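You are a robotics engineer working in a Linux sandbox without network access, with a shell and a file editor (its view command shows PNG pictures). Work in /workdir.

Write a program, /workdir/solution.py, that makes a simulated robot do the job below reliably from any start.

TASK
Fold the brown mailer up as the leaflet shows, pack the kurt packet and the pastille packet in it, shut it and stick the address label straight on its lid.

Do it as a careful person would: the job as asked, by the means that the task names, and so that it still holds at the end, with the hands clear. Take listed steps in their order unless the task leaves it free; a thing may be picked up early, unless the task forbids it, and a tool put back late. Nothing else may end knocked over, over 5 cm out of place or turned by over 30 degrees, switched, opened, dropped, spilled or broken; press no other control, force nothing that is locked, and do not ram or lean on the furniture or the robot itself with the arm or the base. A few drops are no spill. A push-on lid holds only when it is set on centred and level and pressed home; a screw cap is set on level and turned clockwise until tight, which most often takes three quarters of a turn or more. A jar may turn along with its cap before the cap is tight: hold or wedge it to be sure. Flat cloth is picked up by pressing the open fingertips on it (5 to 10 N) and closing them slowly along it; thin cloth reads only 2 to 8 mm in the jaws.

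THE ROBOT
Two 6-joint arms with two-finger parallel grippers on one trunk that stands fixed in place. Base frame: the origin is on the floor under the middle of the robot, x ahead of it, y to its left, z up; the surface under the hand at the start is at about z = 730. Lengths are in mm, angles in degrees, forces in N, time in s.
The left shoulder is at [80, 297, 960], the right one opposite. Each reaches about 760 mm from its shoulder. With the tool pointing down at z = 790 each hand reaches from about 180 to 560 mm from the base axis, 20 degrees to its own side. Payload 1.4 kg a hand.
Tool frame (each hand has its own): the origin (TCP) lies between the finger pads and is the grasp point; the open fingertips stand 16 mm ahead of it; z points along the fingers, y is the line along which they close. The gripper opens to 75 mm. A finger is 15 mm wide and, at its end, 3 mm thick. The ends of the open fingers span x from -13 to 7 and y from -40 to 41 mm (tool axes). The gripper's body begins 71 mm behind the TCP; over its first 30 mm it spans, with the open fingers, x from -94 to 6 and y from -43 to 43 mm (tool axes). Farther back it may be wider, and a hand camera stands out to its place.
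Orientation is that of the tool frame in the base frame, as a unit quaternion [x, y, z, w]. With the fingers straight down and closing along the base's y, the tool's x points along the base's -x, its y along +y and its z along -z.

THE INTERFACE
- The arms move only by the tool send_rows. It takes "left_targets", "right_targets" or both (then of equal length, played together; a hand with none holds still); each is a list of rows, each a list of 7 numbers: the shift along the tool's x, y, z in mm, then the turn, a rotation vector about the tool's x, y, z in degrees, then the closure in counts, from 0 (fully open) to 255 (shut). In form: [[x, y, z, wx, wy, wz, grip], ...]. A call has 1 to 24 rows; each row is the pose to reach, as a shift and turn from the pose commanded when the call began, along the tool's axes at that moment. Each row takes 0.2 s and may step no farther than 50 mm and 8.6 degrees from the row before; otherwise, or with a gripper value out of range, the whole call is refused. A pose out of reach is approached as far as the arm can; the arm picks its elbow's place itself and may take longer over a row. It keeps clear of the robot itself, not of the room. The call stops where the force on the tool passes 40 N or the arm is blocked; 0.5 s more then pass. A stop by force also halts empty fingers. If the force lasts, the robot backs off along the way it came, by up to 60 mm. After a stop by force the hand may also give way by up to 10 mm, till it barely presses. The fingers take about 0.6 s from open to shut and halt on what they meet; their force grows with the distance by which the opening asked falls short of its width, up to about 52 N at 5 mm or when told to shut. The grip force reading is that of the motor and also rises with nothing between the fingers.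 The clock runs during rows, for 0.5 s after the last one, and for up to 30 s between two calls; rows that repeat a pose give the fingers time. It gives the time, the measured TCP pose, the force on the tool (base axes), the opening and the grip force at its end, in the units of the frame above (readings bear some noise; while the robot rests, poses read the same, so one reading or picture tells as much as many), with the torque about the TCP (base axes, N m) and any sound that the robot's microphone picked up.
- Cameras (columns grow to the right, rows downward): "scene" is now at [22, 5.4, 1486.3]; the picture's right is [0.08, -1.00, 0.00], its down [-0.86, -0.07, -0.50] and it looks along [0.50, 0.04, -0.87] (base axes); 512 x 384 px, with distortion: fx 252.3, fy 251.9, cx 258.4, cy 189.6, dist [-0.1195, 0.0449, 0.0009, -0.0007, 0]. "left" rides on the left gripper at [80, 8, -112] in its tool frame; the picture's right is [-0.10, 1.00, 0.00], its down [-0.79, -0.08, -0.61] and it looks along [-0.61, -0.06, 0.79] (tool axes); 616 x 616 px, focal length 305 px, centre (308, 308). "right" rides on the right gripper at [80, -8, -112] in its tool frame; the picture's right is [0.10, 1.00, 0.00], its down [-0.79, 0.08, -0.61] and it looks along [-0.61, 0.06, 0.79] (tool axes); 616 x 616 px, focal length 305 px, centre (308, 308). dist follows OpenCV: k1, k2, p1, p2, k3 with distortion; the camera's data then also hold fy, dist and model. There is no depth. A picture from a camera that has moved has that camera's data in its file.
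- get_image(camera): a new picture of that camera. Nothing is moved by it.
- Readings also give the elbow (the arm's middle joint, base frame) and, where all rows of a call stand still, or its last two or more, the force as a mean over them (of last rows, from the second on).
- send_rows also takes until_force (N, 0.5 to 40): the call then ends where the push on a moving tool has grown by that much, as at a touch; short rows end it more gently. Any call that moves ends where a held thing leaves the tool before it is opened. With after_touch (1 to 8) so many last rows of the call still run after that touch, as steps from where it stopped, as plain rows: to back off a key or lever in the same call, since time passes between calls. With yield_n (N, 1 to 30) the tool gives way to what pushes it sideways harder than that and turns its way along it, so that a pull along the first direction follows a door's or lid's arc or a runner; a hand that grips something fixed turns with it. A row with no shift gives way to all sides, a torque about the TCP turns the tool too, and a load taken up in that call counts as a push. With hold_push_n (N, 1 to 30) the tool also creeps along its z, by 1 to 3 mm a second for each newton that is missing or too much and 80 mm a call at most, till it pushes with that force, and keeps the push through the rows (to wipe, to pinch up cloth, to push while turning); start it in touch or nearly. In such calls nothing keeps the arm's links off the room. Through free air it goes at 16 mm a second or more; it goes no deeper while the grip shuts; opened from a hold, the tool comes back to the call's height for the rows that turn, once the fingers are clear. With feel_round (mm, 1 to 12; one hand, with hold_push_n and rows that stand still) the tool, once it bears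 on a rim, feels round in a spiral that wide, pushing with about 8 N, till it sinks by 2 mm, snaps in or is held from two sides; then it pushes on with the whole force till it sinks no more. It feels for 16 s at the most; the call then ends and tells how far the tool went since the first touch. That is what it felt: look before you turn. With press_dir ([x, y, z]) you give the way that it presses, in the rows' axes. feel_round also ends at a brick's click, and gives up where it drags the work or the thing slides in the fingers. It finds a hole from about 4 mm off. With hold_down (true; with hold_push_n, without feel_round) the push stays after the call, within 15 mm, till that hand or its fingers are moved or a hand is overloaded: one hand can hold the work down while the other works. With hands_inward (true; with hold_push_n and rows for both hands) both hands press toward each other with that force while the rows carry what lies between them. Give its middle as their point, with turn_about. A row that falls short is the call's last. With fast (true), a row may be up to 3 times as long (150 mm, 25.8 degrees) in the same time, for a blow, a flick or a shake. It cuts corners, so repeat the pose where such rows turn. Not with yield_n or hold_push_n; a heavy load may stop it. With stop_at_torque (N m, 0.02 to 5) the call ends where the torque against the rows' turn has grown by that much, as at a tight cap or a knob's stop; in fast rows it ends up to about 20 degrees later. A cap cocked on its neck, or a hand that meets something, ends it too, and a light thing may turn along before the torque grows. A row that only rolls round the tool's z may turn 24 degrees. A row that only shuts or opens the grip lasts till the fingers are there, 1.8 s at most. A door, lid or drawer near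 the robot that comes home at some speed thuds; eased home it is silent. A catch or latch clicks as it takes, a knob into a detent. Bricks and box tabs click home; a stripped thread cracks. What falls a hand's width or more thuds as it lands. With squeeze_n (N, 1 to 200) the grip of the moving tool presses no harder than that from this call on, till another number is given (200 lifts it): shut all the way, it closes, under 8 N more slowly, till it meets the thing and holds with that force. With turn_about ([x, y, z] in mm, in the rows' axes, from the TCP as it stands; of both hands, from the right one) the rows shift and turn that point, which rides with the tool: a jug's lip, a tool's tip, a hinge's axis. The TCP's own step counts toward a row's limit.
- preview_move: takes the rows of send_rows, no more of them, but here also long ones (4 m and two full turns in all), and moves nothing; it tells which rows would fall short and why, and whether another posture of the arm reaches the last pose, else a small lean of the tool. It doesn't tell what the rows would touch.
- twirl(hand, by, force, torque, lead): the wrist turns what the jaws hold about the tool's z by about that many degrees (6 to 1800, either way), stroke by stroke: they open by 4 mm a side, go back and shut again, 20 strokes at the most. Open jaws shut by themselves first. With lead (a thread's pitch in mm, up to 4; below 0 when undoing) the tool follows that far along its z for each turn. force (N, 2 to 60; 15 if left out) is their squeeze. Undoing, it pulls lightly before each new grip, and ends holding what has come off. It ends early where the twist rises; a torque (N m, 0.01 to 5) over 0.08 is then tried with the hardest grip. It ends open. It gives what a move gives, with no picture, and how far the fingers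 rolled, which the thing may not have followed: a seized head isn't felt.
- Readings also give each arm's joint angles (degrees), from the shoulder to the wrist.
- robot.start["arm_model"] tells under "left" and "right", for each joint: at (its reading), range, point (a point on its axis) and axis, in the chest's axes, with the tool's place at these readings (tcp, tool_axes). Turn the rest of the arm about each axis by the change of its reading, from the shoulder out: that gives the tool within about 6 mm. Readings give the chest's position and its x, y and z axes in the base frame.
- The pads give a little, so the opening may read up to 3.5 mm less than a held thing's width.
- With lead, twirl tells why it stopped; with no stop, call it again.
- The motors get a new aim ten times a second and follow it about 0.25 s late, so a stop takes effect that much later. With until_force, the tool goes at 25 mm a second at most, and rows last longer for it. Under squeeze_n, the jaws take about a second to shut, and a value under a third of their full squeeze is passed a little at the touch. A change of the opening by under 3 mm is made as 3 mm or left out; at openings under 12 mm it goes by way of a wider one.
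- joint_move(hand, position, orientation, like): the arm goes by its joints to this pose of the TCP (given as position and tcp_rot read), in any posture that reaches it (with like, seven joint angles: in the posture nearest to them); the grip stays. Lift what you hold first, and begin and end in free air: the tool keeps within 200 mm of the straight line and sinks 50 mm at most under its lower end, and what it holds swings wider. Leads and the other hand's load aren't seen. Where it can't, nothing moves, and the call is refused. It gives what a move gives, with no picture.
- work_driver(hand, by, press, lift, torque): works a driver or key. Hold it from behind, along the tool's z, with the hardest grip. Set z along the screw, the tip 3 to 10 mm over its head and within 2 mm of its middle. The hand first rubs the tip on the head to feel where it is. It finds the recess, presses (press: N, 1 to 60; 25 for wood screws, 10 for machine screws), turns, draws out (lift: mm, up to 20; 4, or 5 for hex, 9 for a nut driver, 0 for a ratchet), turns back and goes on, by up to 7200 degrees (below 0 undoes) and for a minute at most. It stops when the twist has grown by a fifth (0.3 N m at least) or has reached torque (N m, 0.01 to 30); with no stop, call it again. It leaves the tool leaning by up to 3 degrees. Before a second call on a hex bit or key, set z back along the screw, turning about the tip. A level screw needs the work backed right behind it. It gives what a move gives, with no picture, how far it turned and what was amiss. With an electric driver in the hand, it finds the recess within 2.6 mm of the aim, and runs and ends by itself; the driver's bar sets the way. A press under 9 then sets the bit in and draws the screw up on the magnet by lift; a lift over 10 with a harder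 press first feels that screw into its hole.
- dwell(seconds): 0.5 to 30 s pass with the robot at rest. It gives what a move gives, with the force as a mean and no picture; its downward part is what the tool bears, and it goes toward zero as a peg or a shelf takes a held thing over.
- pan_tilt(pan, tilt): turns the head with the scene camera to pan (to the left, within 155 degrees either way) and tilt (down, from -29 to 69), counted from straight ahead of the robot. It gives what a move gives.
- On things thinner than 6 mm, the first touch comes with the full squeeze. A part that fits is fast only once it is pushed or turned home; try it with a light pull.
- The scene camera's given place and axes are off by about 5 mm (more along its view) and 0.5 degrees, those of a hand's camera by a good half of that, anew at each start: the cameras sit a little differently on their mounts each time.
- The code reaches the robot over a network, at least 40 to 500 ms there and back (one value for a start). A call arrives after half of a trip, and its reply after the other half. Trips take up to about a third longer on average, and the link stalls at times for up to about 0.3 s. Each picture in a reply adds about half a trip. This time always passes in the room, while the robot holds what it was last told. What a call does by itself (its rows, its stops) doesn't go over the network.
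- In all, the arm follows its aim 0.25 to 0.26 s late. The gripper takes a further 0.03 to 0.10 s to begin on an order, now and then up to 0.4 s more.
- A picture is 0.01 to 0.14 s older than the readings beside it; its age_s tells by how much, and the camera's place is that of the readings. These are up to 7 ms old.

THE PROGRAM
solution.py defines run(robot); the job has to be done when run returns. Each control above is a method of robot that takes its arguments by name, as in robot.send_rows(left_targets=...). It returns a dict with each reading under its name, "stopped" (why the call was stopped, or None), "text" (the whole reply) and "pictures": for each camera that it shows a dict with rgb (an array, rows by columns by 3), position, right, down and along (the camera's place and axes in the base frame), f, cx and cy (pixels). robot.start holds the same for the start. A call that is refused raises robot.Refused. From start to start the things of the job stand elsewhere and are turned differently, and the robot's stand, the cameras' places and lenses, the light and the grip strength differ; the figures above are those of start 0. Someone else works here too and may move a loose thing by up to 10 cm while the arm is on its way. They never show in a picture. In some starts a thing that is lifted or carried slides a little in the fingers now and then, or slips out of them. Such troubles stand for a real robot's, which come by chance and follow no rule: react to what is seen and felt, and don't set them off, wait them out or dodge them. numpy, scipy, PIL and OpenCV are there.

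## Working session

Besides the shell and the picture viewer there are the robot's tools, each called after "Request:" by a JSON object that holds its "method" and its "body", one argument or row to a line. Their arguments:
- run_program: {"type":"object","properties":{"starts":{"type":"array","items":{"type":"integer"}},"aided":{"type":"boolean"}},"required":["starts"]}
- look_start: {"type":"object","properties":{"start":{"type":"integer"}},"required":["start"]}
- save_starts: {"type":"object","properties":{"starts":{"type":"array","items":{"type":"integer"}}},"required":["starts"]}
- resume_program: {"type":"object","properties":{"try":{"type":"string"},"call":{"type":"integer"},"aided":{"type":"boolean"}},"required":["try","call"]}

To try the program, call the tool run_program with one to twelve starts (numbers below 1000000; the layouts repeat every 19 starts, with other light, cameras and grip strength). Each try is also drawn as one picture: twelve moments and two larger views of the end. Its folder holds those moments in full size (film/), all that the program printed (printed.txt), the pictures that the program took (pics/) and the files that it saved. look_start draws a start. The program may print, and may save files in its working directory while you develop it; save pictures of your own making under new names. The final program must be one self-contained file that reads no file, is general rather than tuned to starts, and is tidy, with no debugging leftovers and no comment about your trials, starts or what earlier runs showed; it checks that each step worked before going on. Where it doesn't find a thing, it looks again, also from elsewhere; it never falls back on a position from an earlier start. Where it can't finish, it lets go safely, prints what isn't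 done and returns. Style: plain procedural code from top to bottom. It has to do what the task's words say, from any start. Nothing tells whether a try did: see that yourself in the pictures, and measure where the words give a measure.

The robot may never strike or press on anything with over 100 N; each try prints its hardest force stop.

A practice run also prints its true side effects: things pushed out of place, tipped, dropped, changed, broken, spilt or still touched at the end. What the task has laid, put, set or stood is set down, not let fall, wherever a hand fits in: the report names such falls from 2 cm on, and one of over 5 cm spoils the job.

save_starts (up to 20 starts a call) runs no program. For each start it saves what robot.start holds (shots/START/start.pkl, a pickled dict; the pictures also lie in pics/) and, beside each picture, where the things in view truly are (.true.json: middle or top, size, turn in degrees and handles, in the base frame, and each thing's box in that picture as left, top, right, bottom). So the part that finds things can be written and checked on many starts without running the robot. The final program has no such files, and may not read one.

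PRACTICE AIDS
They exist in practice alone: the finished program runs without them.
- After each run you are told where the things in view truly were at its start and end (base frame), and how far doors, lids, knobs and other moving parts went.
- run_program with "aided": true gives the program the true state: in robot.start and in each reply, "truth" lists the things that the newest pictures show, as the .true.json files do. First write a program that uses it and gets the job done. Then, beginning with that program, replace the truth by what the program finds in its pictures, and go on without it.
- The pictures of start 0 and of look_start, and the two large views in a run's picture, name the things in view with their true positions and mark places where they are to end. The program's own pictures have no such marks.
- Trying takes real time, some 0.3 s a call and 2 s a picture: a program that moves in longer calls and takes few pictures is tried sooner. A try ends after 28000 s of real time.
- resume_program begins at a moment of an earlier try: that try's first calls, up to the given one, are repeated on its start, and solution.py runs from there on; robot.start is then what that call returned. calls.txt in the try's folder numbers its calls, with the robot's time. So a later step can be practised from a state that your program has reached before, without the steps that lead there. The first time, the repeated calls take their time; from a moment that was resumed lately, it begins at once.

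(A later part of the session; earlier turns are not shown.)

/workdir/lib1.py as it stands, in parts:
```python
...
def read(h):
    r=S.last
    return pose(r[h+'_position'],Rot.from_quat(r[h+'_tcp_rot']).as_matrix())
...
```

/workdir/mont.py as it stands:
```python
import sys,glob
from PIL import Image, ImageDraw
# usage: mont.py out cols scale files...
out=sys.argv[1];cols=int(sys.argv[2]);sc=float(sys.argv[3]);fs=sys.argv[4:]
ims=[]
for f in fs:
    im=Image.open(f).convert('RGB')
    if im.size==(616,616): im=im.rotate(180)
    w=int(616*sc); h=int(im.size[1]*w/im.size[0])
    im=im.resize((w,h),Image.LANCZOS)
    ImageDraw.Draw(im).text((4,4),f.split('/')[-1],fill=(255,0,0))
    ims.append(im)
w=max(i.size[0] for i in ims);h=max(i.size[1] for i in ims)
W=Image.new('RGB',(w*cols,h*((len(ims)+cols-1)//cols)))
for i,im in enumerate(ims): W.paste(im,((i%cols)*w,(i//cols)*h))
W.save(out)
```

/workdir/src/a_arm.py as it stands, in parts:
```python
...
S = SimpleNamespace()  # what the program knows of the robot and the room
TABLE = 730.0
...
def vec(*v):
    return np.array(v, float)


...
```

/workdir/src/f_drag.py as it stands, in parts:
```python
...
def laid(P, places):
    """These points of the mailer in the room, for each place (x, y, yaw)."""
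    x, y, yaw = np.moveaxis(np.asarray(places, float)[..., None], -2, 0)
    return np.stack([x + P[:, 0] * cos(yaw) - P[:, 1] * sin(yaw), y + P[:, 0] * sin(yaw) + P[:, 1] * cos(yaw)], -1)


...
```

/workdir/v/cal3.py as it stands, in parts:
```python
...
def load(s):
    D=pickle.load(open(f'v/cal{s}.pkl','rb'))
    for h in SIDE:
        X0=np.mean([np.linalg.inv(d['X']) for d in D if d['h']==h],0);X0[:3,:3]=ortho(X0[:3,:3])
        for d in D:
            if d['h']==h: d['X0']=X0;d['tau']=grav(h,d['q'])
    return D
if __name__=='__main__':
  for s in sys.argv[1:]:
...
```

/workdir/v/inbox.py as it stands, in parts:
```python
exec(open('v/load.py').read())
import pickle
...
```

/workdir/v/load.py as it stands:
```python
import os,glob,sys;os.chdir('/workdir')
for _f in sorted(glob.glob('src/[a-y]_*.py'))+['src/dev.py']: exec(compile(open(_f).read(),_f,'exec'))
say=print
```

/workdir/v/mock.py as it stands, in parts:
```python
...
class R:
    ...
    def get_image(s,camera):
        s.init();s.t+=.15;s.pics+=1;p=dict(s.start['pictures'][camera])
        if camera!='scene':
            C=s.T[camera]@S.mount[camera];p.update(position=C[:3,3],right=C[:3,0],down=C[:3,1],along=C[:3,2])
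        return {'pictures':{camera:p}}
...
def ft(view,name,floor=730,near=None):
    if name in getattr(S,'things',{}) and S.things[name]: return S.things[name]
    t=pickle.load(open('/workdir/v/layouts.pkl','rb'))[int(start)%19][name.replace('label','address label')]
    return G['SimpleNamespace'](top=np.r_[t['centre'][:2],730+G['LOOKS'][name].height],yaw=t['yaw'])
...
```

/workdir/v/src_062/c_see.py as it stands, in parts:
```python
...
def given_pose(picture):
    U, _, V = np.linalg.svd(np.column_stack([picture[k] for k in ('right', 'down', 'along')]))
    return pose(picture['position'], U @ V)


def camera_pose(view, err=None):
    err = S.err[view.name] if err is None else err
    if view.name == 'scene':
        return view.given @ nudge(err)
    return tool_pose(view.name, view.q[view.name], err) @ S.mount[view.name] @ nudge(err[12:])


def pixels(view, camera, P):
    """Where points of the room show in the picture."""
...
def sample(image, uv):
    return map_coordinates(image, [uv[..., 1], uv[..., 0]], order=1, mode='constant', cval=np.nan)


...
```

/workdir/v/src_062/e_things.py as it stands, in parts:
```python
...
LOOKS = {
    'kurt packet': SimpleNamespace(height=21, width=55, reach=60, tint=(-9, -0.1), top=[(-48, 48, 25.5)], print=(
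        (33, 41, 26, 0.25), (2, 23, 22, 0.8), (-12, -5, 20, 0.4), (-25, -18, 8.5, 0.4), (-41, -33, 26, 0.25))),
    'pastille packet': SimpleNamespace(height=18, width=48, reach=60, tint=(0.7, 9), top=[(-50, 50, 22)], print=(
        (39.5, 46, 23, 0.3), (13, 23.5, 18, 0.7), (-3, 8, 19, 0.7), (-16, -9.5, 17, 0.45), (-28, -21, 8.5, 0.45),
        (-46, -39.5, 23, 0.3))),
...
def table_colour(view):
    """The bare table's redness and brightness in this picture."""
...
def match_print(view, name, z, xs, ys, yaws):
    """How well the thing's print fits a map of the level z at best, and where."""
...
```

```bash
cd /workdir; ls runs/063_start192/pics/*.png runs/063_start202/pics/*.png | tail -30 | tr '\n' ' '; cat runs/063_start192/log.txt runs/063_start202/log.txt | cut -c1-200; python3 mont.py /tmp/m.png 4 0.55 $(ls runs/063_start192/pics/*.png | tail -4) $(ls runs/063_start202/pics/*.png | tail -4)
```

```text
runs/063_start192/pics/026_right.png runs/063_start192/pics/030_left.png runs/063_start192/pics/033_scene.png runs/063_start192/pics/035_left.png runs/063_start192/pics/041_left.png runs/063_start192/pics/044_scene.png runs/063_start192/pics/046_left.png runs/063_start192/pics/049_scene.png runs/063_start202/pics/000_left.png runs/063_start202/pics/000_right.png runs/063_start202/pics/000_scene.png runs/063_start202/pics/002_scene.png runs/063_start202/pics/004_left.png runs/063_start202/pics/005_right.png runs/063_start202/pics/008_left.png runs/063_start202/pics/009_right.png runs/063_start202/pics/011_left.png runs/063_start202/pics/012_right.png runs/063_start202/pics/015_left.png runs/063_start202/pics/016_right.png runs/063_start202/pics/018_left.png runs/063_start202/pics/019_right.png runs/063_start202/pics/022_left.png runs/063_start202/pics/023_right.png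 runs/063_start202/pics/025_left.png runs/063_start202/pics/026_right.png runs/063_start202/pics/030_left.png runs/063_start202/pics/033_scene.png runs/063_start202/pics/035_left.png runs/063_start202/pics/038_scene.png shares [1.0, 0.98, 0.98, 0.84, 0.92, 0.98, 1.0, 0.98, 0.99, 0.91, 0.95, 0.8, 0.99, 0.91, 0.85]
places [400.  -27.5  -4. ] {'right': array([430.,  50., -90.]), 'left': array([430., -35., -90.])}
park kurt packet [126.  99. 751.] [290. 340. 751.]
  TEXT 43.1 ["left hand out of reach, approached as far as the arm can: row 6 (row 6: the arm would meet the robot's body; short by 18.0 mm and 4.0 degrees)"]
  TEXT 44.0 ["left hand out of reach, approached as far as the arm can: row 1 (row 1: the arm would meet the robot's body; short by 5.0 mm and 0.0 degrees)"]
  TEXT 49.2 ["left hand out of reach, approached as far as the arm can: row 5 (row 5: the arm would meet the robot's body; short by 25.0 mm and 2.0 degrees)"]
  TEXT 52.1 ['left hand out of reach, approached as far as the arm can: row 6 (row 6: joint 4 at its end (1 is at the shoulder); short by 21.0 mm and 3.0 degrees)']
  TEXT 54.5 ["left hand out of reach, approached as far as the arm can: row 6 (row 6: the arm would meet the robot's body; short by 35.0 mm and 5.0 degrees)"]
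GAVE UP the kurt packet was not found 54.5 None
shares [0.99, 0.98, 0.92, 0.72, 0.97, 0.96, 0.99, 0.98, 0.88, 0.9, 0.74, 1.0, 0.82, 0.97, 0.86]
places [410.   -2.5  -4. ] {'right': array([430.,  95., -90.]), 'left': array([430., -10., -90.])}
GAVE UP the pastille packet was not found 45.7 None
```

View /tmp/m.png

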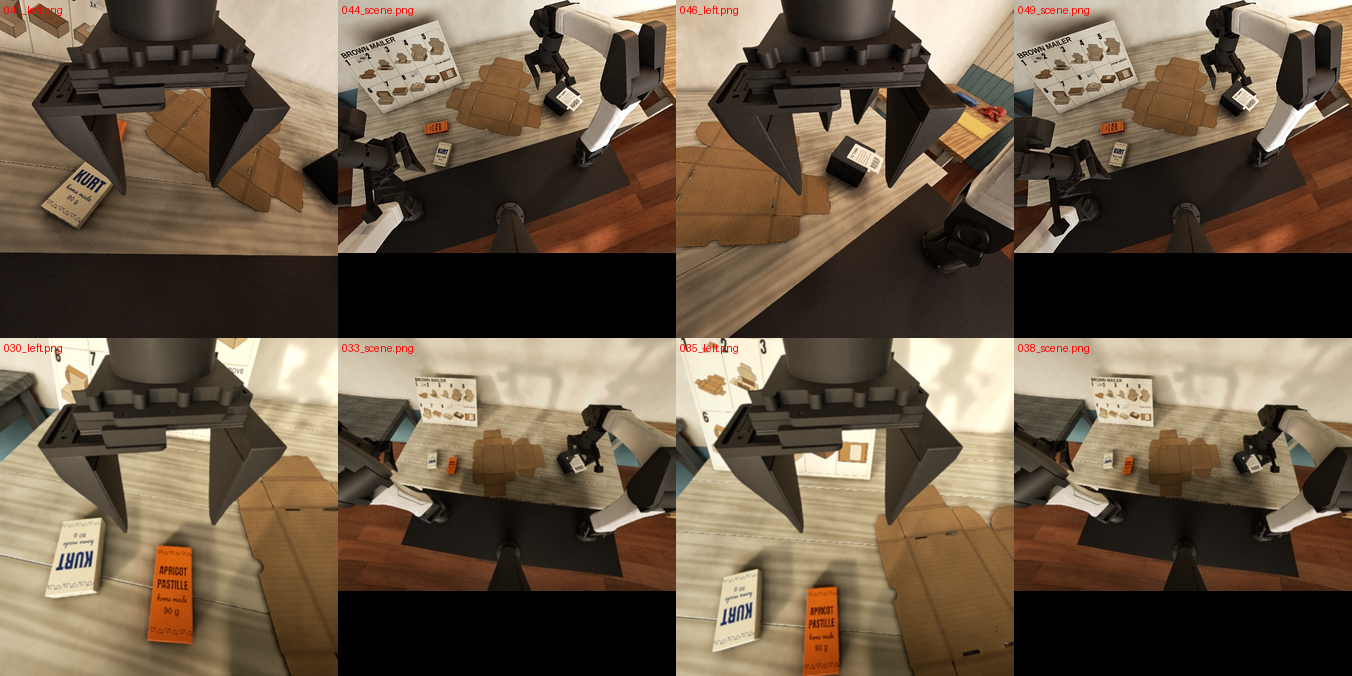

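```bash
cd /workdir; ls v; cat runs/063_start202/pics/030_left.json | head -c 700; cat > v/th5.py <<'E'
exec(open('v/load.py').read())
import json,pickle
from PIL import Image
L=pickle.load(open('v/layouts.pkl','rb'))
def load_view(f):
    j=json.load(open(f[:-4]+'.json'));name=f.split('_')[-1][:-4]
    rgb=np.array(Image.open(f).convert('RGB'));soft=cv2.GaussianBlur(rgb.astype(np.float32),(0,0),0.5 if name=='scene' else 0.8)+4
    j=j.get('camera',j)
    return SimpleNamespace(name='scene',real=name,rgb=rgb,given=given_pose({k:np.array(j[k]) for k in('position','right','down','along')}),dist=j.get('dist'),focal=vec(j['f'],j.get('fy',j['f'])),centre=vec(j['cx'],j['cy'])-.5,red=np.log(soft[...,0]/soft[...,2]),light=np.log(soft.mean(2)),hidden=np.zeros(rgb.shape[:2],bool))
S.err={'scene':np.zeros(6)}
if __name__=='__main__':
  for d in sorted(glob.glob('runs/063*')):
    v=load_view(d+'/pics/002_scene.png');s=int(d.split('start')[1]);row=[]
    for name in LOOKS:
        t=L[s%19][name.replace('label','address label')];z=TABLE+LOOKS[name].height;reach=LOOKS[name].reach
        xs,ys=(np.arange(-reach-20,reach+20,1.0)+c for c in t['centre'][:2]);keep=LOOKS[name].tint
        a,f=match_print(v,name,z,xs,ys,t['yaw']+np.arange(-4,5,2.));LOOKS[name].tint=(-9,9);b,f2=match_print(v,name,z,xs,ys,t['yaw']+np.arange(-4,5,2.));LOOKS[name].tint=keep
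        P=laid(np.mgrid[-15:16:5,-40:41:5].reshape(2,-1).T,np.r_[f2.top[:2],f2.yaw]);red=sample(v.red,pixels(v,camera_pose(v),np.insert(P,2,z,axis=1)))-table_colour(v)[0]
        row.append('%s %.2f/%.2f red %.2f..%.2f'%(name[:4],a,b,*np.percentile(red,[5,60])))
    print(s,'table %.2f'%table_colour(v)[0],*row)
E
python3 v/th5.py
```

```text
a.jpg
a.png
b.png
c.png
cal1.py
cal16.pkl
cal16.png
cal2.py
cal3.py
cal35.pkl
cal35.png
cal54.pkl
cal54.png
caltest.py
caltest2.py
cam1.py
col.py
d1.py
d2.py
dry.py
f_drag_040.py
flex.py
fr.py
g_fold_040.py
g_fold_innerfirst.py
gripmap.py
h_pack_060.py
h_pack_tuckfirst.py
hand_shape.py
inbox.py
label1.py
lay.png
lay.py
layouts.pkl
lid2.py
lidkin.py
load.py
m.png
mkcal.py
mock.py
p.png
scenes0.png
scenes1.png
scenes2.png
src_062
survey21.pkl
survey22.pkl
survey24.pkl
survey26.pkl
survey27.pkl
survey28.pkl
survey29.pkl
survey37.pkl
t.jpg
t1.py
t2.py
t3.py
t4.py
t5.py
t6.py
t7.py
t8.py
tips.png
tips.py
tips2.py
tuck3.py
tuck4.py
{"position": [318.2, 390.3, 975.2], "right": [-0.2, 0.979, -0.0396], "down": [0.8269, 0.1903, 0.5292], "along": [0.5256, 0.0731, -0.8476], "f": 304.6, "cx": 308.0, "cy": 308.0, "age_s": 0.043}190 table 0.36 kurt 0.89/0.89 red -0.38..-0.13 past 0.92/0.92 red 1.46..1.93 labe 0.98/0.98 red -0.17..-0.14
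191 table 0.19 kurt 0.93/0.93 red -0.48..-0.02 past 0.92/0.92 red 1.32..1.60 labe 0.99/0.99 red -0.17..-0.14
192 table 0.34 kurt 0.90/0.90 red -0.51..0.03 past 0.92/0.92 red 1.06..1.43 labe 0.99/0.99 red -0.19..-0.14
196 table 0.35 kurt 0.89/0.89 red -0.34..-0.08 past 0.92/0.92 red 1.05..1.32 labe 0.98/0.98 red -0.16..-0.11
197 table 0.23 kurt 0.92/0.92 red -0.52..-0.11 past 0.89/0.89 red 1.15..1.47 labe 0.99/0.99 red -0.14..-0.11
198 table 0.32 kurt 0.90/0.90 red -0.43..-0.10 past 0.91/0.91 red 1.09..1.37 labe 0.98/0.98 red -0.18..-0.16
199 table 0.33 kurt 0.89/0.89 red -0.41..-0.10 past 0.91/0.91 red 1.19..1.65 labe 0.97/0.97 red -0.16..-0.13
202 table 0.42 kurt 0.90/0.90 red -0.51..-0.18 past 0.81/0.81 red 1.55..2.12 labe 0.97/0.97 red -0.18..-0.14
203 table 0.32 kurt 0.90/0.90 red -0.40..-0.08 past 0.92/0.92 red 1.32..1.87 labe 0.99/0.99 red -0.14..-0.09
204 table 0.24 kurt 0.90/0.90 red -0.51..-0.08 past 0.92/0.92 red 1.20..1.47 labe 0.99/0.99 red -0.18..-0.12
205 table 0.30 kurt 0.90/0.90 red -0.25..0.00 past 0.90/0.90 red 1.64..2.10 labe 0.98/0.98 red -0.18..-0.15
207 table 0.37 kurt 0.87/0.87 red -0.44..-0.07 past 0.90/0.90 red 1.02..1.27 labe 0.99/0.99 red -0.17..-0.12
```

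```bash
cd /workdir; ls; wc -l src/*.py exp.py; cat exp.py
```

```text
__pycache__
ck
exp.py
exp_steps.py
exp_sweep.py
exp_trial.py
geo.py
kin.py
lg.sh
lib0.py
lib1.py
mk.sh
mont.py
pics
plot.py
runs
shots
solution.py
src
start0
v
vis.py
   400 src/a_arm.py
    84 src/b_model.py
   149 src/c_see.py
   136 src/d_calib.py
   127 src/dev.py
    96 src/e_things.py
   251 src/f_drag.py
   403 src/g_fold.py
   155 src/h_pack.py
    89 src/i_label.py
    53 exp.py
  1943 total
def chk(spread,**least):
    move({h:stay(h,hold=1) for h in SIDE});look({'x':4,'y':4,'yaw':2,**spread});t=true_box();ok=True
    for n,v in least.items():
        n=n.replace('_',' ')
        if t[n]<v: say('  FAILED',n,t[n]);S.box[n]=t[n];ok=False
    return ok
def attempt(step,check,tries=3):
    for _ in range(tries):
        try: step()
        except Stopped as e: say('  FAILED stop',S.last['stopped'],S.last['time_s']);recover()
        if check(): return
    raise GiveUp('check')
MOVED={'x':12,'y':12,'yaw':6,'back':5}
def s_carry():
    carry_round();chk(MOVED)
    if not is_at(S.place_for['right']): say('  FAILED place');slide_to('left',S.place_for['right']);chk(MOVED)
def s_shift():
    slide_to('right',S.place_for['left']);S.box.update(front=70,lid=0);chk(MOVED)
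    if not is_at(S.place_for['left']): say('  FAILED place');slide_to('right',S.place_for['left']);chk(MOVED)
def ears(h): attempt(lambda:(fold_ears(h),S.box.update(front=59,back=36)),lambda:chk({},**{h+'_front_ear':72,h+'_back_ear':72}),2)
def side(h): attempt(lambda:raise_side(h),lambda:chk({'x':8,'y':8},**{h+'_outer':25}),2)
def locked(h): ok=chk({'x':8,'y':8,'yaw':4},**{h+'_inner':85,h+'_top':78,h+'_outer':87});say('  locked',S.locked);return ok
def inbox(n):
    chk({});t=truth().get(n);p=apply(inverse(frames(true_box())['base']),t['centre']);say('  packet',n,p,t['yaw'],t.get('tilt'))
    return 'mock' in os.getcwd() or abs(p[0])<80 and abs(p[1])<40
def s_tuck():
    fold_wings();both('wings');bend_tuck()
    if not chk({'x':8,'y':8,'yaw':4},left_wing=82,right_wing=82): raise GiveUp('wings')
    both('bent')
def s_curl(): attempt(curl_tuck,lambda:(chk({'x':6,'y':6,'yaw':3},tuck=45),both('curled'))[0],2)
def s_enter():
    tuck_in();fly({h:ready(h) for h in SIDE})
    if not chk({'x':8,'y':8,'yaw':4},lid=85,tuck=85): raise GiveUp('lid')
def s_label():
    lid=lid_top();grip=take_label(lid);lay_label(lid,grip);fly({h:ready(h) for h in SIDE});chk({'x':8,'y':8,'yaw':3});press_label();fly({'left':ready('left')});lab('end')
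STEPS=[('ready',get_ready),('lift',lift_lid_end),('front',lambda:attempt(raise_front,lambda:chk({'back':4,'lid':4},front=55))),
 ('stand',lambda:attempt(stand_lid_up,lambda:chk({'back':12,'lid':6,'tuck':3},back=28),2)),('back',lambda:attempt(raise_back,lambda:chk({'back':12,'lid':4,'tuck':2},back=40),2)),
 ('carry',s_carry),('earsR',lambda:ears('right')),('sideR',lambda:side('right')),('shift',s_shift),('earsL',lambda:ears('left')),('sideL',lambda:side('left')),
 ('lockL',lambda:attempt(lock_left_side,lambda:locked('left'),1)),('lockR',lambda:attempt(lock_right_side,lambda:locked('right'),1)),
 ('kurt',lambda:attempt(lambda:pack(PACKETS[0],-29),lambda:inbox(PACKETS[0]))),('pastille',lambda:attempt(lambda:pack(PACKETS[1],33),lambda:inbox(PACKETS[1]))),
 ('tuck',s_tuck),('curl',s_curl),('enter',s_enter),('label',s_label)]
TRACE={}
STOP={}
def work():
    for k,(name,f) in enumerate(STEPS):
        if k<getattr(S,'stage',0): continue
        S.trace=TRACE.get(name,0);S.only=None
        f();S.stage=k+1;checkpoint(name);say('   ',str(angles()).replace("'",'').replace(': ',''))
        if STOP.get(start_no())==name: return
def run(robot):
    begin(robot);restore(robot)
    try: work()
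    except GiveUp as e: say('GAVE UP',e,S.last['time_s'],S.last.get('stopped'))
```

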